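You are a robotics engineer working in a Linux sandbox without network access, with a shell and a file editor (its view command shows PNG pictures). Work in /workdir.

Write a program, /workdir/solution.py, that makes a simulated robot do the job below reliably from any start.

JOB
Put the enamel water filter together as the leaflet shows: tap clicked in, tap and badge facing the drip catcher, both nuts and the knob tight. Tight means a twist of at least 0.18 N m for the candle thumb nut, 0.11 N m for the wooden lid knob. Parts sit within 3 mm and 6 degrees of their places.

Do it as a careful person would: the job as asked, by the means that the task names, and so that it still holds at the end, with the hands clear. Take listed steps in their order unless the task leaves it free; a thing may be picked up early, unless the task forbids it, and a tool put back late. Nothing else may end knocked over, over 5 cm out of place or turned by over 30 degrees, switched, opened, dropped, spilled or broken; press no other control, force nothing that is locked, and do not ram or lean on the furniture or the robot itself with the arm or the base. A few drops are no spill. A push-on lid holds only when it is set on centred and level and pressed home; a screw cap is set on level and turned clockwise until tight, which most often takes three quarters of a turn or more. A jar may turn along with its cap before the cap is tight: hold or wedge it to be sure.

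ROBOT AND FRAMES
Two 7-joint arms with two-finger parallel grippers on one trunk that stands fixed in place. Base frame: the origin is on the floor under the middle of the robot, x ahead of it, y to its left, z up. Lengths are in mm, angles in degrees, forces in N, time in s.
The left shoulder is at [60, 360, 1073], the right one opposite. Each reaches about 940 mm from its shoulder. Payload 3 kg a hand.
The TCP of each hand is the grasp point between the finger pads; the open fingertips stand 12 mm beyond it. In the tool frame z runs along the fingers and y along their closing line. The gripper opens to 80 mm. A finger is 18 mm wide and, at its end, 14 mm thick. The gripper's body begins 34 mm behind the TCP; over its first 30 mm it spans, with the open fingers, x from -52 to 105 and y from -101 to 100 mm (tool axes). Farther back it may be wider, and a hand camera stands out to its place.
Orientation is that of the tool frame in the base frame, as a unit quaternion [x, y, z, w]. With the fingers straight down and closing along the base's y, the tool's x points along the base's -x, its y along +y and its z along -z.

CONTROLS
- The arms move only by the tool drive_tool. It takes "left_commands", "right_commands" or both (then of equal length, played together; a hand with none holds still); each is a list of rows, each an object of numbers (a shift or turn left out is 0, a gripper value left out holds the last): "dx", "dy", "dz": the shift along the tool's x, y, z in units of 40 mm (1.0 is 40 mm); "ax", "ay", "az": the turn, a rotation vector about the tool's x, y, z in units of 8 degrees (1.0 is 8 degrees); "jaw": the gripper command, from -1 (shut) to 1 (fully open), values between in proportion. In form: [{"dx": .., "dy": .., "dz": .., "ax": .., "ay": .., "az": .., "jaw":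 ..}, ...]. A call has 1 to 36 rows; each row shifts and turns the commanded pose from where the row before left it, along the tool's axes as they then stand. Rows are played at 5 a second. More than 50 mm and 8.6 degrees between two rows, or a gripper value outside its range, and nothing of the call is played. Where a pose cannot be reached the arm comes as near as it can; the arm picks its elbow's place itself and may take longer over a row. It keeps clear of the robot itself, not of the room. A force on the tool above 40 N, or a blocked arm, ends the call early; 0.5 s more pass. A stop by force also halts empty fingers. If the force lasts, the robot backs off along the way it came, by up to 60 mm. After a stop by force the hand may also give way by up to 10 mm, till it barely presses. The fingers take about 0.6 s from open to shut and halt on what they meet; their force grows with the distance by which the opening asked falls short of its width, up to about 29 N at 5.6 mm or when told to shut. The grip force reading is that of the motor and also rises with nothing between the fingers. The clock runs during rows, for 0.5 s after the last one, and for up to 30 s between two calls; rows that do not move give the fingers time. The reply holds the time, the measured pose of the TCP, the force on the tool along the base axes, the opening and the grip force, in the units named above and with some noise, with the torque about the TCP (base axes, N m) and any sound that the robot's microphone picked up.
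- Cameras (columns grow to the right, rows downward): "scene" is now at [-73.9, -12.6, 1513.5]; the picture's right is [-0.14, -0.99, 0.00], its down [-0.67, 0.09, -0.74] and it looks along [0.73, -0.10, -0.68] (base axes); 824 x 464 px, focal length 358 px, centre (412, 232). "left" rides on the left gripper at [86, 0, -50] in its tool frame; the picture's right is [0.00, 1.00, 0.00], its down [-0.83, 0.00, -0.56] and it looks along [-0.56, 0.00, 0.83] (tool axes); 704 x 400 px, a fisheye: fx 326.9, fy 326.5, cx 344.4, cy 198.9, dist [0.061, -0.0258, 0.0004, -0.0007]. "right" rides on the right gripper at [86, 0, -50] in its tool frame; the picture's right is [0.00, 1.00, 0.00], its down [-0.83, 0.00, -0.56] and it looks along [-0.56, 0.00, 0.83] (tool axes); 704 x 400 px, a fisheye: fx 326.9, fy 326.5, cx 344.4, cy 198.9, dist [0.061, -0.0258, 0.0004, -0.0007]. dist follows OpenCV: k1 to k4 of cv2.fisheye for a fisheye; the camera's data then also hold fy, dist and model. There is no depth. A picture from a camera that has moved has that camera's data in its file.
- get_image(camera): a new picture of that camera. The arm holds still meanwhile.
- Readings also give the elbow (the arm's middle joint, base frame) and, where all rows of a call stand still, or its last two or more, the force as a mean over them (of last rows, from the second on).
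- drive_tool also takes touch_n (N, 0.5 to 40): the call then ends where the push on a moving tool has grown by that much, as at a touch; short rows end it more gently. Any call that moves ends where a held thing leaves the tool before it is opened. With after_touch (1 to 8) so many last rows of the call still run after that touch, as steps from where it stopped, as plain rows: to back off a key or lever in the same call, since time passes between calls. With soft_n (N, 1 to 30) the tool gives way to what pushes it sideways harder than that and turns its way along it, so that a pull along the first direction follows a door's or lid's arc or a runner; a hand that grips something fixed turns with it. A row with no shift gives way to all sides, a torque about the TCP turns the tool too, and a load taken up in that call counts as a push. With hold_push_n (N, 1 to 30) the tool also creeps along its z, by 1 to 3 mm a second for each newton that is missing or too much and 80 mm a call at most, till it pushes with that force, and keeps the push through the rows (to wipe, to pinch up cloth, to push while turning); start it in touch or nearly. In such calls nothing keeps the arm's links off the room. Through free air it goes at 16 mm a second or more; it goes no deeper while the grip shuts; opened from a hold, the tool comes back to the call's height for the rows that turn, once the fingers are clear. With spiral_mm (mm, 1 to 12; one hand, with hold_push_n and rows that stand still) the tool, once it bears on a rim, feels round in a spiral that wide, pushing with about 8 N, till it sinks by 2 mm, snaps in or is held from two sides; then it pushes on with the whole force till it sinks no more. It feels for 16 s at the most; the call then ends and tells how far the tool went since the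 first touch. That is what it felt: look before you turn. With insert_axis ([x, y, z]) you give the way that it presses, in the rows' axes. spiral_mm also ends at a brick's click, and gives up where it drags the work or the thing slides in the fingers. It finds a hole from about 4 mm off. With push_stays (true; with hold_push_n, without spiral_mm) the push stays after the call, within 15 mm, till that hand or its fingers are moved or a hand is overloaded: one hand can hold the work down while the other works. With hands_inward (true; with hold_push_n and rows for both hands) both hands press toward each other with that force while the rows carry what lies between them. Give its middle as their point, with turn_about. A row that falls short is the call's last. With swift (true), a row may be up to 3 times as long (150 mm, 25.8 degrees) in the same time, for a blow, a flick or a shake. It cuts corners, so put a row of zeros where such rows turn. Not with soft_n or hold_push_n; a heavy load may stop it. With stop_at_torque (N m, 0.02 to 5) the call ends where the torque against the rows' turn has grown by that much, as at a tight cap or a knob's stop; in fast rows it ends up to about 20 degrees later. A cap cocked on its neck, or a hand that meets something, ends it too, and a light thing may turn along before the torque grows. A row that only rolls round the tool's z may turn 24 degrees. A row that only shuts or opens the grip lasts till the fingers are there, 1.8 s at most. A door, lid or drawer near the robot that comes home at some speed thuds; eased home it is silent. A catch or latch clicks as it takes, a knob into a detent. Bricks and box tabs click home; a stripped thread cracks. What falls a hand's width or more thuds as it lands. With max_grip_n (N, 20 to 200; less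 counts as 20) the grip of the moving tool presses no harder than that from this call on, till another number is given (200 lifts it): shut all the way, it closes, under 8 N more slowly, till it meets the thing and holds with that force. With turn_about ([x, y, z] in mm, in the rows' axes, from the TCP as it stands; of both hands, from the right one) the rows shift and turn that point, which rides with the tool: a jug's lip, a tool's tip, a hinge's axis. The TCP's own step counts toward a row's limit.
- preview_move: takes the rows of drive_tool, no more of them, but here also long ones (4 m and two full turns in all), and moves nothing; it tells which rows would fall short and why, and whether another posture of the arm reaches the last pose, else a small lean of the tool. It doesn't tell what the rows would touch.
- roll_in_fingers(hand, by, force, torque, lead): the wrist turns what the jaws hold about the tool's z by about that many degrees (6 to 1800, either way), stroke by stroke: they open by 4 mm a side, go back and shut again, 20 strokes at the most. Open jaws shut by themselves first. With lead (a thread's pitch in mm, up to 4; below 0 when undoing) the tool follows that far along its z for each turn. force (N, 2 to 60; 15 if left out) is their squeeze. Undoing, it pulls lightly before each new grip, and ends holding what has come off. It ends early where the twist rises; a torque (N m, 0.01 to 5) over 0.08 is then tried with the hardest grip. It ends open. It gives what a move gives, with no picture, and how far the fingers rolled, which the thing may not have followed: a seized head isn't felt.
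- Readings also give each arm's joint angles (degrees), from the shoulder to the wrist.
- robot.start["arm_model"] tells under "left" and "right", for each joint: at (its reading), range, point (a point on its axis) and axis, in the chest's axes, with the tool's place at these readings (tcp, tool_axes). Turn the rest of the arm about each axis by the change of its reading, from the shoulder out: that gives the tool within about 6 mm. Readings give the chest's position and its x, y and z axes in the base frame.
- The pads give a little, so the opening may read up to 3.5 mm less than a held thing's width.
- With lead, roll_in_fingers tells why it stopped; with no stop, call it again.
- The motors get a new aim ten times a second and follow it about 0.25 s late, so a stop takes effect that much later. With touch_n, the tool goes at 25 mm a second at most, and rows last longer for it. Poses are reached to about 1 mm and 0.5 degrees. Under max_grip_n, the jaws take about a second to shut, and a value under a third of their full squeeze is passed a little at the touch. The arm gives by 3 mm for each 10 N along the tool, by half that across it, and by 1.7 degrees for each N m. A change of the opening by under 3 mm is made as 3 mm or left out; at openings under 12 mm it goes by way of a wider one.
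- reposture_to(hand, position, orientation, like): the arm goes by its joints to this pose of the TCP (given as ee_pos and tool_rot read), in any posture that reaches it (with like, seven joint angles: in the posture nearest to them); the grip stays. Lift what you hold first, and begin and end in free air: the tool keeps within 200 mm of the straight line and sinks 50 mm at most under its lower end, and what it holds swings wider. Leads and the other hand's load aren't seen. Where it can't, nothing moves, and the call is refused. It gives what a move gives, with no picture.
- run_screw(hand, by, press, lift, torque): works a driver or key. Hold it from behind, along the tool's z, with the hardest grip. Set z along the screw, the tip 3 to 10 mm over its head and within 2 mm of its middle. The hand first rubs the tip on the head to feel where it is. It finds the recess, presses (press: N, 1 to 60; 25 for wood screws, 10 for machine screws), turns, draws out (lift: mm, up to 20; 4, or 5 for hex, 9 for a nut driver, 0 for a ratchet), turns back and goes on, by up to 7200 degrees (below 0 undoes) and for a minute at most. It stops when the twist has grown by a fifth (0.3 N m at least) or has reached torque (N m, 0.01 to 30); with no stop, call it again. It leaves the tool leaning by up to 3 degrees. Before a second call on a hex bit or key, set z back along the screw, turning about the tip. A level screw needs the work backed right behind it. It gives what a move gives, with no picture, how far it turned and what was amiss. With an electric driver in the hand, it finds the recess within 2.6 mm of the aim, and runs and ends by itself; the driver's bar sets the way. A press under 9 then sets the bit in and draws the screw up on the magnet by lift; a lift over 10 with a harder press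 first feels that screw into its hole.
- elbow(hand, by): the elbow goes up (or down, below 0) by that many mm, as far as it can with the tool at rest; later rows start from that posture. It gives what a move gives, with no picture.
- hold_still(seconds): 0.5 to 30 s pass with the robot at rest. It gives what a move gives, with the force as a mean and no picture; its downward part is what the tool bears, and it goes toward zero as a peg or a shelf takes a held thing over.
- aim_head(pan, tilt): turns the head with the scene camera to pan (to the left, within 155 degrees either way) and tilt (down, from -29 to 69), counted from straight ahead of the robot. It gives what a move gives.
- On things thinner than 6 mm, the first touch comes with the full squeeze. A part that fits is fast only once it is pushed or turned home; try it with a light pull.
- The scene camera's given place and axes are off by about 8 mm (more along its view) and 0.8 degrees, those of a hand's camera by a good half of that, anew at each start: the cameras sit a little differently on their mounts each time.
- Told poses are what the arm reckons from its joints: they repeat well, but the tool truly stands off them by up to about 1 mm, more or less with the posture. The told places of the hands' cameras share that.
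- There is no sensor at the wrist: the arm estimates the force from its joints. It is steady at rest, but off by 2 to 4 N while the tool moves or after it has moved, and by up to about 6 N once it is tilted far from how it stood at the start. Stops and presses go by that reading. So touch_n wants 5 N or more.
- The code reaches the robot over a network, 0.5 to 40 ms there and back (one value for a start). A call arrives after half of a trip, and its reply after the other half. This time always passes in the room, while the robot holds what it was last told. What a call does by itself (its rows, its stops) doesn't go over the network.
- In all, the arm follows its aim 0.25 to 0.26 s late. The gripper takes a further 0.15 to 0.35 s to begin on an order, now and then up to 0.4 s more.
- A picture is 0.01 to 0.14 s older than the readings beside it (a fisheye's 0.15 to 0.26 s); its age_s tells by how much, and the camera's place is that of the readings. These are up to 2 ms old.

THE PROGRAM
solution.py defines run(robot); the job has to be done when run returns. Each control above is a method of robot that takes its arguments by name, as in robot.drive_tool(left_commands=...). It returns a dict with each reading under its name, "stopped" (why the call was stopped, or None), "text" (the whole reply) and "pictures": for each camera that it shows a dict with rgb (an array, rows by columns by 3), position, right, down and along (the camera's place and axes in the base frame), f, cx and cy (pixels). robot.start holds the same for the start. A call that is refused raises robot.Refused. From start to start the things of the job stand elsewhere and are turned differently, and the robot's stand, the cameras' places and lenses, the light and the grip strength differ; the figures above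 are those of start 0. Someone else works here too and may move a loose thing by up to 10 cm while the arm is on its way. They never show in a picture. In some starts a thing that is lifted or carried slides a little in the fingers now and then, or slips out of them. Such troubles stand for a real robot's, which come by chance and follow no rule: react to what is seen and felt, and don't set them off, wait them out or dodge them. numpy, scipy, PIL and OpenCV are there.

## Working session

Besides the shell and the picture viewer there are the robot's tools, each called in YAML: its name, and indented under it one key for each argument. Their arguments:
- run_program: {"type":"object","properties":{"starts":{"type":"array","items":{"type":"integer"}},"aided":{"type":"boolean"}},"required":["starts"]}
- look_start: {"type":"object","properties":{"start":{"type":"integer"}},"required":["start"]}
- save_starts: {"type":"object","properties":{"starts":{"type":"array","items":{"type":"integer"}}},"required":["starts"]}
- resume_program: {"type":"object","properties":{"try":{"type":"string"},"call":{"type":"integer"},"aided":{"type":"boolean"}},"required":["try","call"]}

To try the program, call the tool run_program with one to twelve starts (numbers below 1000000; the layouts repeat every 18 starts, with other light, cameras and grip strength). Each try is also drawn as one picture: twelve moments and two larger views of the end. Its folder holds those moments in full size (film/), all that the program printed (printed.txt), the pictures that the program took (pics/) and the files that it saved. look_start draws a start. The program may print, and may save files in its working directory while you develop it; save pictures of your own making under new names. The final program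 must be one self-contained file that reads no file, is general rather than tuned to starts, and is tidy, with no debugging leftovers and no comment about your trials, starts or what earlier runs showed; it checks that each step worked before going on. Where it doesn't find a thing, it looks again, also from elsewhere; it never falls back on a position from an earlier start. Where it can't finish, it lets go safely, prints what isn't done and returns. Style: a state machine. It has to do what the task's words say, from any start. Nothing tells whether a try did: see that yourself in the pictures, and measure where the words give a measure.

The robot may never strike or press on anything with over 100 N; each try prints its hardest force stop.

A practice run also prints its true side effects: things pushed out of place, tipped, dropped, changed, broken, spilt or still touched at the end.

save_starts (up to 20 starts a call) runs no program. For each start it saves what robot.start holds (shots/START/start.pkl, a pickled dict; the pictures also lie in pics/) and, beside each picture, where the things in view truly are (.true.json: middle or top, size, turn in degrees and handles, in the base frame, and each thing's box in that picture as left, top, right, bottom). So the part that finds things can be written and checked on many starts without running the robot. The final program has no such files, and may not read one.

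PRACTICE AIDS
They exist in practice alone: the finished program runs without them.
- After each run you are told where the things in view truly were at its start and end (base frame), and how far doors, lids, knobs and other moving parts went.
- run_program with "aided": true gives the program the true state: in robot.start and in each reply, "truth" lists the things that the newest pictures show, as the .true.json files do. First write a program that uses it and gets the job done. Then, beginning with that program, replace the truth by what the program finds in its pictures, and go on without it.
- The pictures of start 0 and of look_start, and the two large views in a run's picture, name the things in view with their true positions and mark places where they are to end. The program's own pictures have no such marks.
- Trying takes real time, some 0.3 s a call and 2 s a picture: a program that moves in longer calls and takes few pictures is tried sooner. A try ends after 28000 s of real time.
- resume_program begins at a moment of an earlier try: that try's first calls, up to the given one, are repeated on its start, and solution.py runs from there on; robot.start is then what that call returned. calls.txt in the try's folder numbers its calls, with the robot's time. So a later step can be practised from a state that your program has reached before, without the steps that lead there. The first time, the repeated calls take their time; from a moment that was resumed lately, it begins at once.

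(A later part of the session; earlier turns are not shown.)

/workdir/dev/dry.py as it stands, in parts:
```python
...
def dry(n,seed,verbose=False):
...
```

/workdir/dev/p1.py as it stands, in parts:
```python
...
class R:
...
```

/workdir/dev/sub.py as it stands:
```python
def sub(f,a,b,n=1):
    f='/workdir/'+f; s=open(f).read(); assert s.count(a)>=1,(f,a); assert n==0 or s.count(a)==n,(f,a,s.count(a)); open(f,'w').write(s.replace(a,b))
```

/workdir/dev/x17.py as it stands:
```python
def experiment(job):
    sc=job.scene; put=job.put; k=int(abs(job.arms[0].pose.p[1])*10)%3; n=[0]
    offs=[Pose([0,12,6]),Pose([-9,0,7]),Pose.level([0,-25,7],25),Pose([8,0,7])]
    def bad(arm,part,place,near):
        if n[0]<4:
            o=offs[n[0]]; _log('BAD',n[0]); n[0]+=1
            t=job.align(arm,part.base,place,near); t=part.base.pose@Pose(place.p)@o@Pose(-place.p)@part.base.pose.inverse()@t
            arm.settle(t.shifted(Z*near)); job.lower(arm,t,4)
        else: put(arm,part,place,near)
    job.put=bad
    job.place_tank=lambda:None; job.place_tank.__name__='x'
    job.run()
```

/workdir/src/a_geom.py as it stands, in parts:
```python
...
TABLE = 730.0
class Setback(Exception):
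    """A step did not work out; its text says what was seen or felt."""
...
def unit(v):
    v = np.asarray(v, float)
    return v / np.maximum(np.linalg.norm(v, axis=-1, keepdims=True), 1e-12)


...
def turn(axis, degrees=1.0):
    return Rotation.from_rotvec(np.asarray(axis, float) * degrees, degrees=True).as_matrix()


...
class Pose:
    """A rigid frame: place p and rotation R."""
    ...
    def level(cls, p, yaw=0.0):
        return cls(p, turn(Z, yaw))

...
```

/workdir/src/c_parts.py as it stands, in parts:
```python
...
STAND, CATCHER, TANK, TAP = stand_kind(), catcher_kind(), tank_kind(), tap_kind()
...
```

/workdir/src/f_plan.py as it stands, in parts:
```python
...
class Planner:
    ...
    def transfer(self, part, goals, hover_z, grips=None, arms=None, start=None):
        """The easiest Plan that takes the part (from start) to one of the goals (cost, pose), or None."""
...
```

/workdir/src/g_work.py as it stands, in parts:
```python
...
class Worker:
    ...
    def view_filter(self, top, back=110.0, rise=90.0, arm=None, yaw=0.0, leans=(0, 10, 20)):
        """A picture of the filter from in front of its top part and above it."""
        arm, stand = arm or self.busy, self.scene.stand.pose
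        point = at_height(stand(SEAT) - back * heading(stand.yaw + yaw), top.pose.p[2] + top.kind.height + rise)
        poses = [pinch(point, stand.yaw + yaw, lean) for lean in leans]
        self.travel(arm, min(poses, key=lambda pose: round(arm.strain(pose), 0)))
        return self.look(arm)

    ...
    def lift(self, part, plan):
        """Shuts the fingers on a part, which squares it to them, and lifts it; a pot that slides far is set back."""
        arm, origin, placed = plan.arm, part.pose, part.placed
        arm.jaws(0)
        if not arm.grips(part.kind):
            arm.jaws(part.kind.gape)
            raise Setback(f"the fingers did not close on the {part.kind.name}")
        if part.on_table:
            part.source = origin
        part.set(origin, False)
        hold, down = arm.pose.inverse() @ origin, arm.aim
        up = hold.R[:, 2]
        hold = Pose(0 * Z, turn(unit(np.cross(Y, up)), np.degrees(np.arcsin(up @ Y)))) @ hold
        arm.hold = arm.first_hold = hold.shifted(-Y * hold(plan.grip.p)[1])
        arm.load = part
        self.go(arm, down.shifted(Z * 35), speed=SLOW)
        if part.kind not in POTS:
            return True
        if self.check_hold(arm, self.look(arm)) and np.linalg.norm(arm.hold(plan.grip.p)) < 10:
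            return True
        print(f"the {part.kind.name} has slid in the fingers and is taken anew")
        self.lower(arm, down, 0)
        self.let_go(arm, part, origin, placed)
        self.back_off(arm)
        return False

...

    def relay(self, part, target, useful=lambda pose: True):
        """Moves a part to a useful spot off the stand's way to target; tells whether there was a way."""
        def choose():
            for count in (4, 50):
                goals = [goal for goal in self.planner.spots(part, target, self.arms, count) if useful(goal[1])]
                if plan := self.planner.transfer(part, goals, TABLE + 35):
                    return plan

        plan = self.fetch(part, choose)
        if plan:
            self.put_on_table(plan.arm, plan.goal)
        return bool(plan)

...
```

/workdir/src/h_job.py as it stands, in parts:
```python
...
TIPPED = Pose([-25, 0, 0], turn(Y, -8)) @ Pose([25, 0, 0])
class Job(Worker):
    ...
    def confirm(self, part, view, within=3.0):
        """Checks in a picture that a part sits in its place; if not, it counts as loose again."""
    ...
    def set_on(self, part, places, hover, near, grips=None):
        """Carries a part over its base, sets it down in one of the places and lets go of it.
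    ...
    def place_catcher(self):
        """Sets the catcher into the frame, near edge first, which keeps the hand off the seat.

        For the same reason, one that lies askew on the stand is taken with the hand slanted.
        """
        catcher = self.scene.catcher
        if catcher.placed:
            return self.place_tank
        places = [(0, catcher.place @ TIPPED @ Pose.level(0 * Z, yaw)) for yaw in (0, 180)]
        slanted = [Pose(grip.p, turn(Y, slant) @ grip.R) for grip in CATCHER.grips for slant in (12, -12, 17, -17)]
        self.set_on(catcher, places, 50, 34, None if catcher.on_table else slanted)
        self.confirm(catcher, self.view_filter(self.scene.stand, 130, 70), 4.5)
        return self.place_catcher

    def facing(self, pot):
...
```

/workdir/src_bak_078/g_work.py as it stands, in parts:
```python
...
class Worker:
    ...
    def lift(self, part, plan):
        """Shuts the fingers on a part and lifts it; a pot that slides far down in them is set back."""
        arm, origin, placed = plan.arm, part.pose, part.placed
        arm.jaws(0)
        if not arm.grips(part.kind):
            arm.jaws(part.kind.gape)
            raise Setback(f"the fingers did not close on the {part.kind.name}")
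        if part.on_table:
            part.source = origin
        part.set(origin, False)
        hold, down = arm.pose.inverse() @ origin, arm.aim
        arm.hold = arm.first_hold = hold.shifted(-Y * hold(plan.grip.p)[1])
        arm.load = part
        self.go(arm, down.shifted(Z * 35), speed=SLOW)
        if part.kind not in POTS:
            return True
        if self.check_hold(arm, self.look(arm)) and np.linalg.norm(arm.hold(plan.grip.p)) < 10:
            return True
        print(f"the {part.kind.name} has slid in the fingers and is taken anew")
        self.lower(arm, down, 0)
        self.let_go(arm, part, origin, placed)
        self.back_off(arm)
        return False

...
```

```bash
cd /workdir && sed -n 85,146p runs/081_start4007/log.txt | cut -c1-220; sed -n 74,108p runs/081_start4010/log.txt | cut -c1-220
```

```text
 247  438   plan drip catcher 9.1 right [548. -30. 776.] yaw 114 lean 11 -> [559.  -2. 772.] yaw 89 lean 20
 252  463     see drip catcher 118/120 [560.  -57.3 751.7] tilt 0.4 err [-0.1 -0.3  0.7] yaw 179.8
 260  477    route 547,-29,811 558,-1,804
 261  479 BAD 3
 263  480     hold drip catcher True 24/108 [-0.2  0.  -0.4] [-0.  0. -0.] err [1.  0.1 0.8] yaw -179.0 tilt 4
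 263  480     see stand 39/58 [664.4 -33.1 730.5]  err [-0.6 -0.1  0.5] yaw -0.2
 269  485     hold drip catcher True 28/108 [-0.2  0.  -0.4] [-0.  0. -0.] err [1.2 0.  0.9] yaw -179.0 tilt 4
 269  485     see stand 30/53 [664.5 -32.9 730.5]  err [-0.5  0.1  0.5] yaw -0.1
 274  494    lowered to -0.9 above [567.3  -1.2 777.9] F [ 1.2 -0.2  5.2] open 50.7
 280  504     see stand 110/122 [666.1 -33.6 730.3]  err [ 0.1 -0.6  0.3] yaw -0.3
 280  504     see drip catcher 102/120 [568.  -31.7 748.3] tilt 8.1 err [-0.6 -0.5  0.2] yaw 179.5 tilt 9
 280  504    confirm drip catcher False
 280  504   plan drip catcher 12.8 left [563. -61. 773.] yaw -93 lean 20 -> [559. -61. 772.] yaw -91 lean 20
 285  513     see drip catcher 98/120 [567.6 -30.7 748.1] tilt 7.8 err [-0.8  0.3 -0. ] yaw 179.6 tilt 9
 293  528    route 562,-60,807 558,-62,806
 296  530     hold drip catcher True 25/110 [ 1.3 -0.   1.3] [0.  0.4 0.2] err [0.8 1.9 1.4] yaw 179.8 tilt 3
 296  530     see stand 40/68 [668.2 -33.6 730. ]  err [-0.8  0.4  0. ] yaw 0.2
 302  535     hold drip catcher True 18/110 [ 1.3 -0.   1.3] [0.  0.4 0.2] err [0.8 1.6 1.2] yaw 179.8 tilt 3
 302  535     see stand 32/59 [668.4 -33.4 729.8]  err [-0.6  0.6 -0.2] yaw 0.3
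 305  542    lowered to 3.7 above [559.2 -63.2 777.2] F [-0.2  1.1  1. ] open 50.0
 308  545     hold drip catcher True 21/110 [ 1.3 -0.   1.3] [0.  0.4 0.2] err [0.7 2.2 1.2] yaw 179.8 tilt 3
 308  545     see stand 28/60 [668.3 -33.5 730. ]  err [-0.7  0.5  0. ] yaw 0.2
 314  550     hold drip catcher True 19/110 [ 1.3 -0.   1.3] [0.  0.4 0.2] err [0.7 2.1 1.7] yaw 179.4 tilt 3
 314  550     see stand 33/60 [668.4 -33.1 730. ]  err [-0.6  0.9  0. ] yaw 0.4
 319  558    lowered to 3.8 above [558.2 -63.4 777.3] F [0.1 0.  0.4] open 50.0
 322  561     hold drip catcher True 18/110 [ 1.3 -0.   1.3] [0.  0.4 0.2] err [1.3 1.6 1.7] yaw 179.8 tilt 3
 322  561     see stand 31/60 [668.4 -33.2 730.4]  err [-0.6  0.8  0.4] yaw 0.3
 328  566     hold drip catcher True 16/110 [ 1.3 -0.   1.3] [0.  0.4 0.2] err [0.8 1.4 1.4] yaw 179.5 tilt 3
 328  566     see stand 29/59 [668.3 -33.3 730.1]  err [-0.7  0.7  0.1] yaw 0.4
 334  571     hold drip catcher True 17/110 [ 1.3 -0.   1.3] [0.  0.4 0.2] err [0.7 1.3 1. ] yaw 178.9 tilt 3
 334  571     see stand 31/61 [668.6 -33.4 729.9]  err [-0.4  0.6 -0.1] yaw 0.3
 339  579    lowered to 3.7 above [561.  -62.8 777.2] F [-0.2  0.4  1.8] open 49.8
 342  582     hold drip catcher True 16/110 [ 1.3 -0.   1.3] [0.  0.4 0.2] err [1.1 1.5 1. ] yaw 179.5 tilt 3
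 342  582     see stand 30/60 [668.5 -33.2 730. ]  err [-0.5  0.8  0. ] yaw 0.3
 348  586     hold drip catcher True 19/110 [ 1.3 -0.   1.3] [0.  0.4 0.2] err [1.2 2.1 0.9] yaw 179.5 tilt 3
 348  586     see stand 32/61 [668.2 -33.4 730. ]  err [-0.8  0.6 -0. ] yaw 0.2
 354  591     hold drip catcher True 17/110 [ 1.3 -0.   1.3] [0.  0.4 0.2] err [1.4 1.8 0.9] yaw 179.6 tilt 3
 354  591     see stand 30/60 [668.  -33.6 729.9]  err [-1.   0.4 -0.1] yaw 0.2
 359  599    lowered to 4.1 above [559.6 -63.7 777.6] F [-0.7  2.6  0.5] open 49.8
 362  602     hold drip catcher True 19/110 [ 1.3 -0.   1.3] [0.  0.4 0.2] err [1.2 1.4 1.6] yaw 179.6 tilt 3
 362  602     see stand 37/66 [668.5 -33.6 730.3]  err [-0.5  0.4  0.3] yaw 0.3
 368  606     hold drip catcher True 21/110 [ 1.3 -0.   1.3] [0.  0.4 0.2] err [1.4 1.8 1.1] yaw 179.6 tilt 3
 368  606     see stand 29/62 [668.3 -33.3 730.2]  err [-0.7  0.7  0.2] yaw 0.3
 373  615    lowered to 3.6 above [559.2 -61.6 777.1] F [-0.3  0.   0.5] open 49.8
 376  618     hold drip catcher True 54/107 [ 2.4 -0.4  2.4] [ 1.4  0.5 -0.4] err [0.6 2.7 0.4] yaw -179.9 tilt 3
 376  618     see stand 31/59 [668.4 -33.3 730. ]  err [-0.6  0.7 -0. ] yaw 0.4
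 382  622     hold drip catcher True 41/110 [ 2.4 -0.4  2.4] [ 1.4  0.5 -0.4] err [0.4 3.  0.1] yaw -179.4 tilt 1
 382  622     see stand 37/64 [668.3 -33.3 729.8]  err [-0.7  0.7 -0.2] yaw 0.3
 387  631    lowered to 3.1 above [560.3 -63.  777.8] F [-1.9  3.   0.4] open 49.8
 392  640     see stand 106/125 [668.7 -33.3 730.2]  err [-0.3  0.7  0.2] yaw 0.1
 392  640     see drip catcher 113/114 [561.6 -31.7 748.1] tilt 8.8 err [0.3 0.3 1. ] yaw -179.8 tilt 9
 392  640    confirm drip catcher False
 392  640   plan drip catcher NONE
 392  640   plan drip catcher NONE
 392  640   plan drip catcher NONE
 392  640 !! place_catcher: no hand can take the drip catcher to its place
 392  640 == recover
 392  640 == take_stock
 422  690     see drip catcher 434/479 [562.3 -32.4 747.4] tilt 7.2 err [ 0.7 -0.5  0.3] yaw -179.6 tilt 9
 422  690     yaw tank True 8.5 err [-0.2 -0.3  0. ] yaw -0.5
 422  690     yaw top chamber True -38.3 err [0.4 0.  0. ] yaw -0.3
 422  690   stock missing []
 214  369     see drip catcher 112/120 [558.1 -55.6 751.7] tilt 0.3 err [0.1 1.4 0.7] yaw 180.0
 222  382    route 545,-28,811 556,0,804
 223  385 BAD 3
 225  386     hold drip catcher True 15/64 [ 0.5  0.  -0.2] [-0.  -0.2  0. ] err [2.2 1.8 0.7] yaw -178.3 tilt 4
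 225  386     see stand 82/98 [662.9 -28.1 730.2]  err [-0.1 -0.1  0.2] yaw -0.4
 231  390     hold drip catcher True 39/74 [ 0.5 -0.9  1.8] [ 1.7 -0.4  0.4] err [ 1.1  1.6 -1.1] yaw -179.1 tilt 4
 231  390     see stand 61/78 [663.  -28.1 730.1]  err [ 0.  -0.1  0.1] yaw -0.5
 237  395     hold drip catcher True 36/65 [-0.2 -0.4  0.3] [0.4 0.  0.5] err [1.7 1.6 0.5] yaw -179.4 tilt 2
 237  395     see stand 72/95 [663.2 -28.  730. ]  err [0.2 0.  0. ] yaw -0.4
 243  400     hold drip catcher True 36/65 [-0.1 -0.4  0.4] [ 0.2 -0.3  0.5] err [1.3 1.4 0.2] yaw -179.3 tilt 3
 243  400     see stand 64/84 [662.8 -28.  730.3]  err [-0.2  0.   0.3] yaw -0.5
 248  409    lowered to -2.2 above [564.9   1.6 777.8] F [-0.1 -1.8  4.3] open 50.5
 253  418     see stand 113/129 [665.3 -28.2 730.5]  err [0.3 0.8 0.5] yaw 0.4
 253  418     see drip catcher 105/120 [567.2 -29.4 748.7] tilt 7.7 err [-0.3  0.6  0.6] yaw 179.7 tilt 9
 253  418    confirm drip catcher False
 253  418   plan drip catcher 13.4 left [564. -59. 774.] yaw -87 lean 28 -> [559. -59. 772.] yaw -86 lean 28
 257  423     see drip catcher 109/112 [567.1 -28.6 748.8] tilt 8.2 err [-0.5  1.3  0.6] yaw 179.8 tilt 9
 260  433   plan drip catcher 13.0 left [563. -59. 773.] yaw -90 lean 20 -> [559. -59. 772.] yaw -90 lean 20
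 264  437     see drip catcher 90/120 [574.4 -27.5 749.4] tilt 1.3 err [-0.9  0.5  1.4] yaw 179.5 tilt 11
 264  437   plan drip catcher NONE
 264  437   plan drip catcher NONE
 264  437   plan drip catcher NONE
 264  437   plan filter candle 4.8 right [ 651. -171.  798.] yaw 105 lean 0 -> [ 740. -510.  798.] yaw 90 lean 0
 270  466     see filter candle 80/80 [ 651.5 -171.3  729.8]  err [ 0.5 -0.3 -0.2]
 274  474     see filter candle 81/81 [ 651.3 -171.5  729.9]  err [ 0.3 -0.5 -0.1]
 280  481    route 651,-171,832 594,-189,847 739,-509,847 739,-509,832
 283  488     hold filter candle True 62/68 [ 0.1 -0.1 -0.7] [0.3 0.1 0.3] err [-0.4 -0.9  0. ] tilt 1
 285  495    lowered to 0.3 above [ 739.6 -510.6  797.6] F [ 0.3 -0.1 -1.1] open 44.6
 289  500     see filter candle 79/80 [ 739.4 -510.4  730. ]  err [-0.6 -0.4  0. ]
 289  500   plan drip catcher NONE
 289  500   plan drip catcher NONE
 289  500   plan drip catcher NONE
 289  500 !! place_catcher: no hand can take the drip catcher to its place
 289  500 == recover
 289  500 == take_stock
```

```bash
cd /workdir && sed -n 130,339p src/c_parts.py
```

```text
def fallen_kind(upright, radius, edges, patches, grips):
    """A round part that lies on its side, with its upper end toward x."""
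    half = upright.height / 2
    shape = Shape().join(edges, Pose([-half, 0, radius], turn(Y, 90)))
    solids = [Block([-half, -radius, 0], [half, radius, 2 * radius])]
    return Kind(upright.name, shape, solids, patches, range(0, 180, 10), grips, upright.width)


def fallen_puck_kind(puck, colour):
    radius, height = puck.radius, puck.height
    edges = Shape().join(puck.shape).rod(Z * 2, Z * (height - 2), radius, colour, step=2)
    patches = [(colour, radius, 1, oblong(height / 2, radius)), (colour, radius, -1, annulus(27, 33))]
    return fallen_kind(puck, radius, edges, patches, rolling_grips([[13 - height / 2, 0, 18]]))


def upturned_kind(puck):
    return Kind(puck.name, puck.shape, puck.solids, puck.patches, grips=rolling_grips([Z * 18]), width=puck.width,
                held=puck.held, play=puck.play)


def fallen_candle_kind(candle):
    out = heading(np.arange(0, 360, 10))
    edges = Shape().rim(22.75, 72, 1, BLUE, 1).rim(22.75, 0, -1, BLUE, 1).rod(Z * 9, Z * 63, 21.7, LIGHT)
    edges.loop(out * 22.5 + Z * 66, out, BLUE).loop(out[::-1] * 22.5 + Z * 6, out[::-1], BLUE)
    patches = [(BLUE, 32, 1.5, oblong(39, 18, (28, 30))), (BLUE, 32, -1.5, oblong(20, 20))]
    grips = rolling_grips([[22, 0, 21], [-22, 0, 21]], (0, 30, -40, -48, -56))
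    return fallen_kind(candle, 21.2, edges, patches, grips)


def pot_kind(name, foot, mark, extras, tips=Shape()):
    wall = (Z * (foot + 1), 84.3, 114 - foot)
    shape = Shape(wall).ring(83.65, 118.15, 1, DARK, 1.87, 60).ring(83.65, 118.15, -1, DARK, 1.87, 60)
    held = Shape(POT_WALL).join(shape).rod(Z * 20, Z * 85, 84.7, TEAL, step=8).rim(84.5, foot, -1, TEAL, count=150)
    patches = [(DARK, 118, 1.3, annulus(81.5, 85.8)), (DARK, 118, -1, annulus(66, 76))]
    grips = [pinch(heading(side) * RIM_RADIUS + Z * height, side + way, lean)
             for side in range(0, 360, 15) for way in (90, -90)
             for lean, height in ((0, 100), (15, 102), (-15, 102), (30, 109), (-30, 109))]
    solids = [Drum(85.5, 0, POT_HEIGHT, 80), Drum(50, 0, 14)] + extras
    return Kind(name, shape, solids, patches, grips=grips, width=3.8, mark=mark, held=held.join(tips),
                seat=Shape(wall).join(shape).join(tips), play=HUNG)


def tank_kind():
    socket = Shape().ring(12.9, SOCKET_MOUTH, 1, ANY, count=24).ring(8.8, SOCKET_MOUTH, -1, ANY, count=24)
    socket.rod(Z * 89, Z * 103, 12.9, ANY, step=2)
    mark = Shape(POT_WALL).join(socket, Pose(Z * STEM_HEIGHT, turn(Y, -90)))
    return pot_kind("tank", 1.8, mark, [Block([-SOCKET_MOUTH, -13, 21], [-85, 13, 47])])


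def badge_shape():
    around = np.radians(np.arange(0, 360, 9))
    out = heading(180 + 15.8 * np.cos(around))
    return Shape(POT_WALL).loop(out * 85.4 + np.outer(67.7 + 11.3 * np.sin(around), Z), out, PALE)


def chamber_kind():
    rods = Shape()
    for y in (ROD_OFFSET, -ROD_OFFSET):
        rods.rod([0, y, 60], [0, y, ROD_TOP - 1], 3.9, ANY, step=4)
    solids = [Drum(4, 0, ROD_TOP, y=y) for y in (ROD_OFFSET, -ROD_OFFSET)]
    return pot_kind("top chamber", 11, badge_shape().join(rods), solids, rods)


def lid_kind():
    shape = Shape((Z * 9, 84, 3)).ring(85.2, 10, 1, TEAL, count=90)
    patches = [(TEAL, 14, 1.1, annulus(30, 80)), (TEAL, 10, -1, annulus(95, 105))]
    solids = [Drum(87, 0, 14), Drum(55, 0, 23), Drum(12, 0, 39), Drum(4, 0, 51)]
    return Kind("lid", shape, solids, patches, width=23.5, play=HUNG,
                grips=round_grips(40, (0, 10, 20, -10, -20, -30, -45)))


def stand_kind():
    shape = Shape((at_height(SEAT, 55), 95, 16))
    shape.box([-142.5, -100.3, 0], [142.5, 100.3, 14.5], WOOD, 5, step=8, skip=[(0, 1)])
    seat = Shape().rim(97.2, 73.8, 1, WOOD, 1.4, 64).ring(90.5, 73.8, -1, LIGHT, count=48)
    shape.join(seat, Pose(at_height(SEAT, 0)))
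    solids = [Block([-142.5, -100, 0], [142.5, 100, 14]), Drum(97.3, 54, 74, 87, x=SEAT[0]),
              Drum(88, 14, 66, x=SEAT[0])]
    for side in (1, -1):
        y, (front, back) = side * 46.8, FRAME[0] + np.array([-26.5, 26.5])
        shape.mark([front, y, 20.5], [back, y, 20.5], Z, -side * Y, LIGHT, step=6)
        for x, inward in ((front, X), (back, -X)):
            shape.mark([x, y, 20.5], [x, side * 15, 20.5], Z, inward, LIGHT, step=6)
    patches = [(WOOD, 14, 0.5, oblong(138, 96)), (WOOD, 72, 0.6, annulus(0, 93, SEAT[0])),
               (WOOD, 7, -1.2, oblong(82, 124, (66, 108), -85))]
    grips = [pinch([-114, 0, 27.5], yaw) for yaw in (0, 180)]
    return Kind("stand", shape, solids, patches, range(-40, 41, 8), grips, 26)


def catcher_kind():
    def outline(channel):
        shape = Shape(*[(Y * y + Z, 23, 20) for y in (-21, 0, 21)])
        corners = np.array([[21, 41, 22], [-21, 41, 22], [-21, -41, 22], [21, -41, 22]])
        for a, b, outward in zip(corners, np.roll(corners, -1, 0), (Y, -X, -Y, X)):
            shape.mark(a, b, Z, outward, LIGHT, step=5)
        return shape.box([-24.8, -44.8, 0], [24.8, 44.8, 21.8], channel, 2.8)

    patches = [(DARK, 11, 1.2, oblong(28, 48)), (DARK, 11, -1.2, oblong(46, 66, (37, 57)))]
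    grips = [pinch([0, y, 25], yaw, lean) for y in (30, 0, -30) for yaw in (90, -90) for lean in (0, 20, -20, -35)]
    return Kind("drip catcher", outline(DARK), [Block([-25, -45, 0], [25, 45, 22])], patches, range(0, 180, 15),
                grips=grips, width=49.2, gape=60, fitted=outline(OFF_WOOD))


def tap_kind():
    """The tap's origin lies where the table is under it as it lies on its rest, stem along x."""
    stem = Shape().rod(Z * 13, Z * 26, 6.8, ANY, step=2).rim(6.8, 27.7, 1, ANY, 2, count=16)
    shape = Shape(([-20.5, 0, 45], 5.5, 29), ([-19.5, 0, 26], 9.5, 17), ([0, 0, 26], 9.5, 17))
    shape.box([-30, -11.3, 25], [11.3, 11.3, 44.4], ANY, 1.5, step=3, skip=[(2, 0)])
    shape.mark([-30, -8, 28], [-30, 8, 28], -X, -Z, ANY, step=2)
    shape.box([-24.5, -5.7, 49], [-16.4, 5.7, 75.1], DARK, 3.2, step=1.5, skip=[(2, 0)])
    shape.join(stem, Pose(Z * STEM_HEIGHT, turn(Y, 90)))
    flanks = Shape()
    for side in (1, -1):
        flanks.mark([-29, side * 11.3, 43], [-2, side * 11.3, 43], Z, side * Y, OFF_WOOD, step=1)
    patches = [(WOOD, 10, 1.0, oblong(24, 22, centre=-9)), (WOOD, 10, -1, annulus(50, 58, -9)),
               (DARK, 66, 0.5, annulus(0, 5, -20.5))]
    solids = [Block([-30, -12, 9], [11, 12, 45]), Block([-25, -6, 45], [-16, 6, 75]),
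              Block([11, -7, 27], [28, 7, 41])]
    return Kind("tap", shape, solids, patches, range(0, 360, 15), width=23.8, mark=flanks,
                grips=[pinch([-13, 0, 43.5], 0, lean) for lean in (20, 25, 30)])


def open_pads():
    """The edges of the black finger pads, in the frame of a fully open hand."""
    shape = Shape()
    for side in (np.array([1, 1, 1]), np.array([1, -1, 1])):
        for a, b, face, outward in (([8.7, 49.5, -4.1], [8.7, 49.4, 7.9], X, Y),
                                    ([-7.3, 48.55, -5.65], [6.7, 48.55, -5.65], -Z, Y),
                                    ([8.7, 42, 9.45], [8.7, 48, 9.45], X, Z),
                                    ([-9.3, 42, -5.5], [-9.3, 47, -5.5], -Z, -X)):
            shape.mark(side * a, side * b, face, side * outward, DARK, step=2)
    return shape


PADS, BADGE, KNOB_HOLE = open_pads(), badge_shape(), Shape().ring(4.2, 22, -1, LIGHT, count=24)
STAND, CATCHER, TANK, TAP = stand_kind(), catcher_kind(), tank_kind(), tap_kind()
CHAMBER, CANDLE, LID = chamber_kind(), candle_kind(), lid_kind()
SEAL = puck_kind("candle seal", 16, 10, 4.5, RED, 28.6, 13.5)
NUT = puck_kind("thumb nut", 15, 14, 4.15, BLUE, 28.7, 16)
KNOB = puck_kind("lid knob", 15.8, 22, 0, WOOD, 31, 17)
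FALLEN_CANDLE = fallen_candle_kind(CANDLE)
FALLEN_NUT, FALLEN_KNOB = fallen_puck_kind(NUT, BLUE), fallen_puck_kind(KNOB, WOOD)
UPTURNED_NUT, UPTURNED_KNOB = upturned_kind(NUT), upturned_kind(KNOB)
# What a fallen part becomes in a quarter turn, and by how many degrees the hand has to roll it for that.
RIGHTED = {FALLEN_CANDLE: (CANDLE, 90), FALLEN_NUT: (NUT, 70), FALLEN_KNOB: (KNOB, 70),
           UPTURNED_NUT: (FALLEN_NUT, 70), UPTURNED_KNOB: (FALLEN_KNOB, 70)}
POTS = (TANK, CHAMBER)
MARK_SPOTS = {TANK: [[-x, y, STEM_HEIGHT + 12] for x in range(90, 103, 3) for y in (-6, 0, 6)],
              CHAMBER: [[-85, y, z] for y in range(-10, 11, 5) for z in (63, 68, 73)]}
REST = Kind("tap rest", Shape(), [Block([-33, -22, 0], [15, 22, 24])])


class Part:
    """One part: where it is, where it last stood on the table, and its place on the part that takes it.

    Once it is placed, it follows that part.
    """

    def __init__(self, kind, base=None, place=None):
        self.kind, self.base, self.place = kind, base, place
        self.postures = [kind, *(fallen for fallen in RIGHTED if RIGHTED[fallen][0] is kind)]
        self.placed, self._pose, self.source = False, None, None

    @property
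    def pose(self):
        return self.base.pose @ self._pose if self.placed else self._pose

    @pose.setter
    def pose(self, pose):
        self._pose = self.base.pose.inverse() @ pose if self.placed else pose

    def set(self, pose, placed):
        self.placed = placed
        self.pose = pose

    def land(self):
        """Takes it that the part has come straight down: into its place if it was over that."""
        floor = self.goal.p[2] if flat(self.goal.p - self.pose.p) < 15 else TABLE
        self.set(Pose.level(at_height(self.pose.p, floor), self.pose.yaw), False)

    def stands_on(self, other):
        return self.placed and (self.base is other or self.base.stands_on(other))

    @property
    def on_table(self):
        return self.pose.p[2] < TABLE + 3

    @property
    def goal(self):
        return self.base.pose @ self.place

    def distance(self, points):
        return self.kind.distance(self.pose, points)

    def gap(self, kind, pose):
        """The least distance to a part of that kind at that pose."""
        apart = flat(pose.p - self.pose.p) - kind.radius - self.kind.radius
        if apart > 80:
            return apart
        return min(self.distance(pose(kind.cloud)).min(), kind.distance(pose, self.pose(self.kind.cloud)).min())


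def pair_off(twins):
    """Two parts of a kind, left place first. If both lie loose, the left one gets that place."""
    left, right = twins
    if all(part.on_table for part in twins) and left.pose.p[1] < right.pose.p[1]:
        left.pose, right.pose = right.pose, left.pose
    return twins
```

```bash
cd /workdir && python3 - <<'E'
import sys
sys.path.insert(0,'/workdir/dev')
from sub import sub
sub('src/g_work.py','''"""Shuts the fingers on a part, which squares it to them, and lifts it; a pot that slides far is set back."""''','''"""Shuts the fingers on a part and lifts it; a pot that slides far down in them is set back."""''')
sub('src/g_work.py','''        up = hold.R[:, 2]
        hold = Pose(0 * Z, turn(unit(np.cross(Y, up)), np.degrees(np.arcsin(up @ Y)))) @ hold
''','')
sub('src/g_work.py','def relay(self, part, target, useful=lambda pose: True):','def relay(self, part, target, useful=lambda pose: True, grips=None):')
sub('src/g_work.py','if plan := self.planner.transfer(part, goals, TABLE + 35):','if plan := self.planner.transfer(part, goals, TABLE + 35, grips):')
sub('src/h_job.py','''        For the same reason, one that lies askew on the stand is taken with the hand slanted.
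        """
        catcher = self.scene.catcher
        if catcher.placed:
            return self.place_tank
        places = [(0, catcher.place @ TIPPED @ Pose.level(0 * Z, yaw)) for yaw in (0, 180)]
        slanted = [Pose(grip.p, turn(Y, slant) @ grip.R) for grip in CATCHER.grips for slant in (12, -12, 17, -17)]
        self.set_on(catcher, places, 50, 34, None if catcher.on_table else slanted)
        self.confirm(catcher, self.view_filter(self.scene.stand, 130, 70), 4.5)
        return self.place_catcher
''','''        One that lies askew on the stand goes back to the table, with the hand slanted if need be.
        """
        catcher, stand = self.scene.catcher, self.scene.stand
        if catcher.on_table:
            self.set_on(catcher, [(0, catcher.place @ TIPPED @ Pose.level(0 * Z, yaw)) for yaw in (0, 180)], 50, 34)
        if self.scene.tank.placed or self.confirm(catcher, self.view_filter(stand, 130, 70), 4.5):
            return self.place_tank
        for slant in (0, 9, -9, 17, -17):
            grips = [Pose(grip.p, turn(Y, slant) @ grip.R) for grip in CATCHER.grips]
            if self.relay(catcher, stand.pose, grips=grips):
                return self.place_catcher
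        raise Setback("no hand can take the drip catcher off the stand")
''')
E
grep -n "relay" dev/debug.py dev/dry.py | head; cat mk.sh; ./mk.sh dev/debug.py dev/x17.py
```

```text
dev/dry.py:44:    old=job.relay
dev/dry.py:45:    def relay(part,*a):
dev/dry.py:46:        r=old(part,*a); log.append('relay %s %s'%(part.kind.name,part.pose.p[:2].round() if r else 'FAILED')); return r
dev/dry.py:47:    job.relay=relay
#!/bin/sh
cat src/[a-z]_*.py "$@" > solution.py
```

```bash
cd /workdir && python3 - <<'E'
import sys
sys.path.insert(0,'/workdir/dev')
from sub import sub
sub('src/h_job.py','''        if catcher.on_table:
            self.set_on(catcher, [(0''','''        if catcher.placed:
            return self.place_tank
        if catcher.on_table:
            self.set_on(catcher, [(0''')
sub('src/h_job.py','if self.scene.tank.placed or self.confirm(catcher,','if self.confirm(catcher,')
sub('dev/dry.py','''def relay(part,*a):
        r=old(part,*a)''','''def relay(part,*a,**k):
        r=old(part,*a,**k)''')
E
./mk.sh dev/debug.py dev/x17.py; python3 -c "import solution"
```

```text
(no output)
```

run_program:
  starts: [4007,4010]
  aided: true

```text
start 4007: the program ran to its end; ended at 702 s after 410 calls; force stops 0; side effects: none; picture: runs/082_start4007/film.png
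truly, at the start (base frame, mm): oak filter stand middle [816.0, -42.0, 767.0], turned -96.0 degrees; drip catcher middle [648.0, 145.0, 741.0], turned -170.0 degrees; enamel tank middle [844.0, 239.0, 790.0], turned -81.0 degrees; enamel top chamber middle [849.0, -312.0, 790.0], turned -128.0 degrees; candle seal middle [590.0, 3.0, 735.0], turned 174.0 degrees; filter candle middle [669.0, -394.0, 766.0], turned 65.0 degrees; candle seal middle [625.0, -135.0, 735.0], turned 73.0 degrees; filter candle middle [729.0, -510.0, 766.0], turned 52.0 degrees; enamel lid middle [810.0, 511.0, 755.0], turned -9.0 degrees; push-in tap middle [603.0, 341.0, 772.0], turned -112.0 degrees; candle thumb nut middle [694.0, -284.0, 737.0], turned 0.0 degrees; candle thumb nut middle [592.0, -208.0, 737.0], turned -1.0 degrees; wooden lid knob middle [606.0, -293.0, 741.0], turned -63.0 degrees; tap rest middle [595.0, 344.0, 742.0], turned -112.0 degrees
truly, at the end (base frame, mm): oak filter stand middle [668.0, -51.0, 767.0], turned -90.0 degrees; drip catcher middle [564.0, -49.0, 755.0], turned 90.0 degrees; enamel tank middle [844.0, 239.0, 790.0], turned -81.0 degrees; enamel top chamber middle [849.0, -312.0, 790.0], turned -128.0 degrees; candle seal middle [633.0, 462.0, 735.0], turned 24.0 degrees; filter candle middle [669.0, -394.0, 766.0], turned 65.0 degrees; candle seal middle [632.0, -491.0, 735.0], turned 72.0 degrees; filter candle middle [729.0, -510.0, 766.0], turned 52.0 degrees; enamel lid middle [810.0, 511.0, 755.0], turned -9.0 degrees; push-in tap middle [603.0, 341.0, 772.0], turned -112.0 degrees; candle thumb nut middle [694.0, -284.0, 737.0], turned 0.0 degrees; candle thumb nut middle [592.0, -208.0, 737.0], turned -1.0 degrees; wooden lid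 knob middle [606.0, -293.0, 741.0], turned -63.0 degrees; tap rest middle [595.0, 344.0, 742.0], turned -112.0 degrees
truly, parts that move: yellow mailer right inner wall turns from 90 (shut) to 0 (open) degrees: 0 at the start, 0 to 0 on the way, 0 at the end
251 place_catcher: the drip catcher does not show in its place

start 4010: the program ran to its end; ended at 625 s after 385 calls; force stops 0; side effects: none; picture: runs/082_start4010/film.png
truly, at the start (base frame, mm): oak filter stand middle [784.0, -18.0, 767.0], turned -85.0 degrees; drip catcher middle [626.0, 234.0, 741.0], turned 122.0 degrees; enamel tank middle [833.0, 204.0, 790.0], turned -88.0 degrees; enamel top chamber middle [794.0, -270.0, 790.0], turned -93.0 degrees; candle seal middle [648.0, -409.0, 735.0], turned 20.0 degrees; filter candle middle [651.0, -171.0, 766.0], turned -169.0 degrees; candle seal middle [550.0, -372.0, 735.0], turned -60.0 degrees; filter candle middle [790.0, -429.0, 766.0], turned 26.0 degrees; enamel lid middle [828.0, 454.0, 755.0], turned -140.0 degrees; push-in tap middle [640.0, 366.0, 772.0], turned -103.0 degrees; candle thumb nut middle [651.0, -336.0, 737.0], turned -140.0 degrees; candle thumb nut middle [670.0, -533.0, 737.0], turned -129.0 degrees; wooden lid knob middle [622.0, -246.0, 741.0], turned -127.0 degrees; tap rest middle [632.0, 368.0, 742.0], turned -103.0 degrees
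truly, at the end (base frame, mm): oak filter stand middle [667.0, -29.0, 767.0], turned -90.0 degrees; drip catcher middle [563.0, -30.0, 755.0], turned 90.0 degrees; enamel tank middle [833.0, 204.0, 790.0], turned -88.0 degrees; enamel top chamber middle [794.0, -270.0, 790.0], turned -93.0 degrees; candle seal middle [648.0, -409.0, 735.0], turned 20.0 degrees; filter candle middle [651.0, -171.0, 766.0], turned -169.0 degrees; candle seal middle [550.0, -372.0, 735.0], turned -60.0 degrees; filter candle middle [790.0, -429.0, 766.0], turned 26.0 degrees; enamel lid middle [828.0, 454.0, 755.0], turned -140.0 degrees; push-in tap middle [640.0, 366.0, 772.0], turned -103.0 degrees; candle thumb nut middle [651.0, -336.0, 737.0], turned -140.0 degrees; candle thumb nut middle [670.0, -533.0, 737.0], turned -129.0 degrees; wooden lid knob middle [622.0, -246.0, 741.0], turned -127.0 degrees; tap rest middle [632.0, 368.0, 742.0], turned -103.0 degrees
204 place_catcher: the drip catcher does not show in its place
```

```bash
cd /workdir; ls dev; cat dev/x16.py; grep -l -i "candle" dev/x*.py; cat dev/debug.py
```

```text
ba.py
base.py
cal.py
debug.py
dev_.py
dry.py
e1.py
e2.py
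e3.py
e4.py
fk.py
fresh.py
geo.py
hist.py
j6.py
k.py
last.py
lib.py
m1.pkl
m1.py
m2.py
m3.py
m4.py
meas.py
off.py
p1.py
pad.py
pad2.py
pad3.py
pics.py
routes.py
s1.py
s2.py
s3.py
s4.py
s5.py
sheet.py
show.py
snap.py
sub.py
t1.py
t10.py
t102.py
t103.py
t104.py
t105.py
t106.py
t107.py
t108.py
t109.py
t11.py
t110.py
t12.py
t13.py
t2.py
t20.py
t21.py
t22.py
t3.py
t4.py
t49.py
t5.py
t6.py
t7.py
t8.py
t9.py
t_c.py
t_common.py
t_lean.py
t_lean2.py
t_pick.py
t_seat.py
t_tap.py
t_tap2.py
taphold.py
tc2.py
tc3.py
tc4.py
tcan.py
tch.py
tconf.py
thole.py
tmark.py
tmark2.py
tnut.py
tpost.py
tpress.py
tstock.py
unused.py
v1.py
v10.py
v11.py
v12.py
v13.py
v14.py
v15.py
v2.py
v3.py
v4.py
v5.py
v6.py
v7.py
v8.py
v9.py
x1.py
x10.py
x11.py
x12.py
x13.py
x14.py
x15.py
x16.py
x17.py
x2.py
x3.py
x4.py
x5.py
x6.py
x7.py
x8.py
x9.py
x_early.py
zoom.py
def _show(job,tag):
    T=job.arms[0].robot.get_image(camera='scene')['truth']
    _log('TRUTH',tag,[(t['name'][-5:],np.round(t['centre']).astype(int).tolist(),t['tilt']) for t in T if t['name'] in('candle seal','candle thumb nut','wooden lid knob')])
def experiment(job):
    sc=job.scene; job.take_stock()
    todo=[(sc.knob,FALLEN_KNOB),(sc.nuts[0],FALLEN_NUT),(sc.seals[1],FALLEN_SEAL)]
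    for p,f in todo:
        k=p.kind; u=Kind(k.name,k.shape,k.solids,k.patches,grips=rolling_grips([Z*18]),width=k.width); RIGHTED[u]=(f,70); _NAMES[u]=_NAMES[k]
        p.kind=u; keep=[(q,q.kind) for q,_ in todo if q is not p]
        for q,_ in keep: 
            if q.kind in RIGHTED: RIGHTED['x',q]=RIGHTED.pop(q.kind)
        try:
            while p.kind is u: job.stand_up()
        except Setback as e: print('setback',e); job.clear_hands()
        for q,_ in keep:
            if ('x',q) in RIGHTED: RIGHTED[q.kind]=RIGHTED.pop(('x',q))
    for a in job.arms: job.park(a)
    _show(job,'laid')
    for p,f in todo: p.kind=p.postures[0]; p.pose=Pose(p.pose.p+[10,-25,0])
    job.place_stand=lambda:None; job.place_stand.__name__='x'
    job.run()
    for a in job.arms: job.park(a)
    _show(job,'end')
dev/x11.py
dev/x14.py
dev/x16.py
dev/x5.py
dev/x9.py


# ======== debugging aids (development only)
import time as _time
np.set_printoptions(suppress=True, precision=1, linewidth=200)
_NAMES={STAND:'oak filter stand',CATCHER:'drip catcher',TANK:'enamel tank',CHAMBER:'enamel top',TAP:'push-in tap',CANDLE:'filter candle',FALLEN_CANDLE:'filter candle',LID:'enamel lid',SEAL:'candle seal',NUT:'candle thumb nut',FALLEN_NUT:'candle thumb nut',UPTURNED_NUT:'candle thumb nut',FALLEN_KNOB:'wooden lid knob',UPTURNED_KNOB:'wooden lid knob',KNOB:'wooden lid knob'}
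_S={'truth':[],'calls':0,'t':0,'pic':0}
class _Robot:
    def __init__(s,r): s.r=r; s.start=r.start; s.Refused=r.Refused
    def __getattr__(s,n):
        def f(**k):
            _S['calls']+=1
            rep=getattr(s.r,n)(**k)
            if 'time' in rep: _S['t']=rep['time']
            if n=='get_image': _S['truth']=rep.get('truth',[]); _S['pic']=_S['calls']
            for l in rep['text'].splitlines():
                if l.startswith('heard'): _log('   ',l)
            if rep.get('stopped') and 'as much as was asked' not in rep['stopped'] and 'torque' not in rep['stopped']: _log('    STOP',rep['stopped'][:110])
            return rep
        return f
import builtins as _bi
def _log(*a):
    with open('log.txt','a') as f: _bi.print('%4d %4.0f'%(_S['calls'],_S['t']),*a,file=f)
def print(*a): _log('!!',*a); _bi.print(_S['calls'],' '.join(map(str,a))[:110])
def _true(kind,pose):
    c=[t for t in _S['truth'] if t['name'].startswith(_NAMES.get(kind,'??'))]
    if not c: return ''
    mid=pose(Z*(42 if kind is TAP else kind.height/2))
    t=min(c,key=lambda t:np.linalg.norm(mid-t['centre']))
    return 'err %s'%(mid-t['centre'])+('' if kind.round and not kind.mark else ' yaw %.1f'%wrap(pose.yaw-t['yaw']-90))+(' tilt %s'%t['tilt'] if t['tilt'] and kind is not TAP else '')
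def _hand(p): y,l=hand_angles(p); return '%s yaw %.0f lean %.0f'%(p.p.round(),y,np.linalg.norm(l))
def _wrap(cls,name,after=None,before=None):
    f=getattr(cls,name)
    def g(self,*a,**k):
        if before: before(self,*a,**k)
        r=f(self,*a,**k)
        if after: after(r,self,*a,**k)
        return r
    g.__name__=name; setattr(cls,name,g)
_last=[None]
for _n in 'take_stock stand_up place_stand place_catcher place_tank fit_tap place_chamber place_seals place_candles fit_nuts square_up place_lid fit_knob finish recover'.split():
    def _b(self,_n=_n):
        if _last[0]!=_n: _log('==',_n)
        _last[0]=_n
    _wrap(Job,_n,before=_b)
_quiet=[0]
_wrap(Scene,'notice',before=lambda *a:_quiet.__setitem__(0,1),after=lambda *a:_quiet.__setitem__(0,0))
_wrap(Scene,'sight_on_base',before=lambda *a:_quiet.append(_quiet[0]) or _quiet.__setitem__(0,1),after=lambda r,s,part,v:(_quiet.__setitem__(0,_quiet.pop()),_log('    see',part.kind.name,'%d/%d'%(r.hits,r.expected),r.pose.p,'tilt %.1f'%r.pose.tilt,_true(part.kind,r.pose))))
_wrap(Scene,'take_stock',before=lambda *a:_quiet.__setitem__(0,1),after=lambda r,s,v:(_quiet.__setitem__(0,0),_log('  stock missing',[p.kind.name for p in r])))
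_wrap(Scene,'sight',after=lambda r,s,part,views,*a,**k:_quiet[0] or _log('    see',part.kind.name,'%d/%d'%(r.hits,r.expected),r.pose.p,'tilt %.1f'%r.pose.tilt if r.pose.tilt>.05 else '',_true(part.kind,r.pose)))
_wrap(Scene,'search',after=lambda r,s,part,views,*a,**k:(len(views)>1 and not (r and part.source)) or _log('    search',part.kind.name,r,'fallen' if part.kind in RIGHTED else '',k.get('lift',''),part.pose.p,'tilt %.1f'%part.pose.tilt,_true(part.kind,part.pose)))
_wrap(Scene,'find_yaw',after=lambda r,s,part,views:_log('    yaw',part.kind.name,r,'%.1f'%part.pose.yaw,_true(part.kind,part.pose)))
_wrap(Scene,'follow_turn',after=lambda r,s,pot,part,sh,views:_log('    turn',pot.kind.name,r,'%.1f'%pot.pose.yaw,(lambda f:'%d/%d'%(f.hits,f.expected))(fit(sh,part.pose,views,(1,1,1.5,0,0,0),(3,2),s.screens(part))),_true(pot.kind,pot.pose)))
_wrap(Job,'aim_tap',after=lambda r,s,arm:_log('   aim',r.p,'socket',(r@arm.hold@s.scene.tap.place.inverse()).p-s.scene.tank.pose.p,_true(TANK,s.scene.tank.pose),_true(TAP,arm.load.pose)))
_wrap(Planner,'transfer',after=lambda r,s,part,*a,**k:k.get('start') or _log('  plan',part.kind.name,*(('%.1f'%r.cost,r.arm.side,_hand(part.pose@r.grip),'->',_hand(r.goal@r.grip)) if r else ('NONE',))))
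_wrap(Planner,'route',after=lambda r,s,arm,t:arm.load and _log('   route',' '.join('%d,%d,%d'%tuple(p.p) for p in [arm.aim]+(r or []))))
_wrap(Planner,'stand_target',after=lambda r,s:_log('  target',r.p,round(r.yaw),[p.kind.name for p in s.in_way(r)]))
_wrap(Worker,'lower',after=lambda r,s,arm,*a:_log('   lowered to %.1f above'%r,arm.pose.p,'F',arm.force,'open',arm.opening))
def _held(r,s,arm,v):
    k=arm.load.kind; g=min(k.grips,key=lambda g:g.distance_to(arm.hold.inverse())+g.angle_to(arm.hold.inverse())); d=arm.hold@g; f=fit(k.held,arm.load.pose,[v],(.01,0,0,0,0,0),(2,),s.scene.screens(arm.load))
    _log('    hold',k.name,r,'%d/%d'%(f.hits,f.expected),d.p,Rotation.from_matrix(d.R).as_rotvec(degrees=True),_true(k,arm.load.pose))
_wrap(Worker,'check_hold',after=_held)
_wrap(Job,'confirm',after=lambda r,s,part,*a:_log('   confirm',part.kind.name,r))
_wrap(Job,'push_home',after=lambda r,s,arm,*a:_log('   pushed',r,arm.pose.p,arm.force))
def _pots():
    return ' '.join('%s %d'%(t['name'][-4:],t['yaw']+90) for t in _S['truth'] if t['centre'][2]>800 and t['name'][:6]=='enamel' or t['centre'][2]>1000)
_wrap(Job,'stroke',after=lambda r,s,arm,part,d,P:(r>.12 and _S['truth'] and arm.look(),_log('   stroke %d P%d -> %d twist %.2f'%(d,P,s.turned[part],r),arm.pose.p[2],_pots() if r>.12 else '')))
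_wrap(Arm,'press',after=lambda r,s,rows,*a,**k:len(rows)==5 and _log('   pressed',k,s.pose.p,s.force))
_wrap(Job,'square_up',after=lambda r,s:_log('   facing %.1f %.1f'%(s.facing(s.scene.tank),s.facing(s.scene.chamber)),_pots()))
import pickle as _pk
def _keep(r,s):
    with open('views.pkl','ab') as f: _pk.dump(dict(call=_S['calls'],side=s.side,p=s.pose.p,R=s.pose.R,opening=s.opening,joints=s.joints,mount=s.lens.mount,gains=s.lens.gains,truth=_S['truth']),f)
_wrap(Arm,'look',after=_keep)
def _restore(job):
    sc=job.scene; used={}; sc.calibrated=True
    for arm in job.arms:
        m,g=_SNAP['lens'][arm.side]; arm.lens.mount,arm.lens.gains=np.array(m),np.array(g,np.float32)
        if arm.side==_SNAP['busy']: job.busy=arm
    def true(p):
        L=[v for n,v in _SNAP['T'].items() if n.startswith(_NAMES[p.kind])][0]; L=sorted(L,key=lambda t:t[0][2])
        k=used[p.kind]=used.get(p.kind,-1)+1; c,y=L[min(k,len(L)-1)]
        return Pose.level(np.array(c)-Z*(42 if p.kind is TAP else p.kind.height/2),y+90)
    names=dict(catcher=sc.catcher,tank=sc.tank,tap=sc.tap,chamber=sc.chamber,s0=sc.seals[0],s1=sc.seals[1],c0=sc.candles[0],c1=sc.candles[1],n0=sc.nuts[0],n1=sc.nuts[1],lid=sc.lid,knob=sc.knob)
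    sc.stand.pose=true(sc.stand); job.target=sc.stand.pose; P=_SNAP['placed']
    if P and P[0].startswith('-'): P=list(names)[:list(names).index(P[0][1:])+1]
    for n,p in names.items():
        if n in P:
            p.set(Pose.level(at_height(true(p).p,p.goal.p[2]),[v for k,v in _SNAP['T'].items() if k.startswith(_NAMES[p.kind])][0][0][1]+90) if n in('tank','chamber','lid') else p.goal,True)
            if p.kind in (NUT,KNOB): job.tight.add(p)
        else: p.pose=true(p); p.pose=Pose(at_height(p.pose.p,TABLE),p.pose.R)
    c,y=_SNAP['T']['tap rest'][0]; sc.rest.pose=Pose.level(at_height(c,TABLE),y+90)@Pose([8,0,0])
    sc.bare=(GRID[...,0]>535)&(GRID[...,1]>-520)
def run(robot):
    r=_Robot(robot)
    if '_SNAP' in globals(): r.start=robot.hold_still(seconds=0.5)
    job=Job(r)
    try:
        if '_SNAP' in globals():
            _restore(job); first=[job.take_stock]; job.take_stock=lambda:(job.__dict__.pop('take_stock'),job.place_stand)[1]
        experiment(job) if 'experiment' in globals() else job.run()
    finally: _log('end; cpu %.0f s'%_time.process_time())
```

```bash
cd /workdir && cat dev/x11.py; echo ------; cat dev/x14.py; echo -----; cat dev/x9.py
```

```text
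def experiment(job):
    job.__dict__.pop('take_stock')
    for c in job.scene.candles:
        if c.pose.p[0]<650:
            c.pose=c.source=Pose([627,-153,730]); print('set')
    job.place_stand_=job.place_stand
    def stop(): raise SystemExit
    job.fit_nuts=lambda:None
    job.run()
------
_old_restore=_restore
def _restore(job):
    T={}
    for t in job.arms[0].robot.get_image(camera='scene')['truth']: T.setdefault(t['name'],[]).append((t['centre'],t['yaw']))
    for n in ('oak filter stand','drip catcher','enamel tank','enamel top chamber','enamel lid','wooden lid knob','push-in tap','tap rest'):
        if n in T: _SNAP['T'][n]=T[n]
    d=np.array(_SNAP['T']['enamel top chamber'][0][0])-[707,20,966]
    for n in ('candle seal','filter candle','candle thumb nut'): _SNAP['T'][n]=[(np.array(c)+d,y) for c,y in _SNAP['T'][n]]
    _bi.print(_SNAP['T']['enamel lid'],d); _old_restore(job)
def experiment(job):
    job.fit_knob=lambda:None
    job.run()
-----


def experiment(job):
    job.scene.candles[1].set(Pose.level([594.4,-344.7,TABLE]),False)
    job.__dict__.pop('take_stock'); job.place_lid=job.finish; job.fit_nuts=job.finish
    job.run()
```

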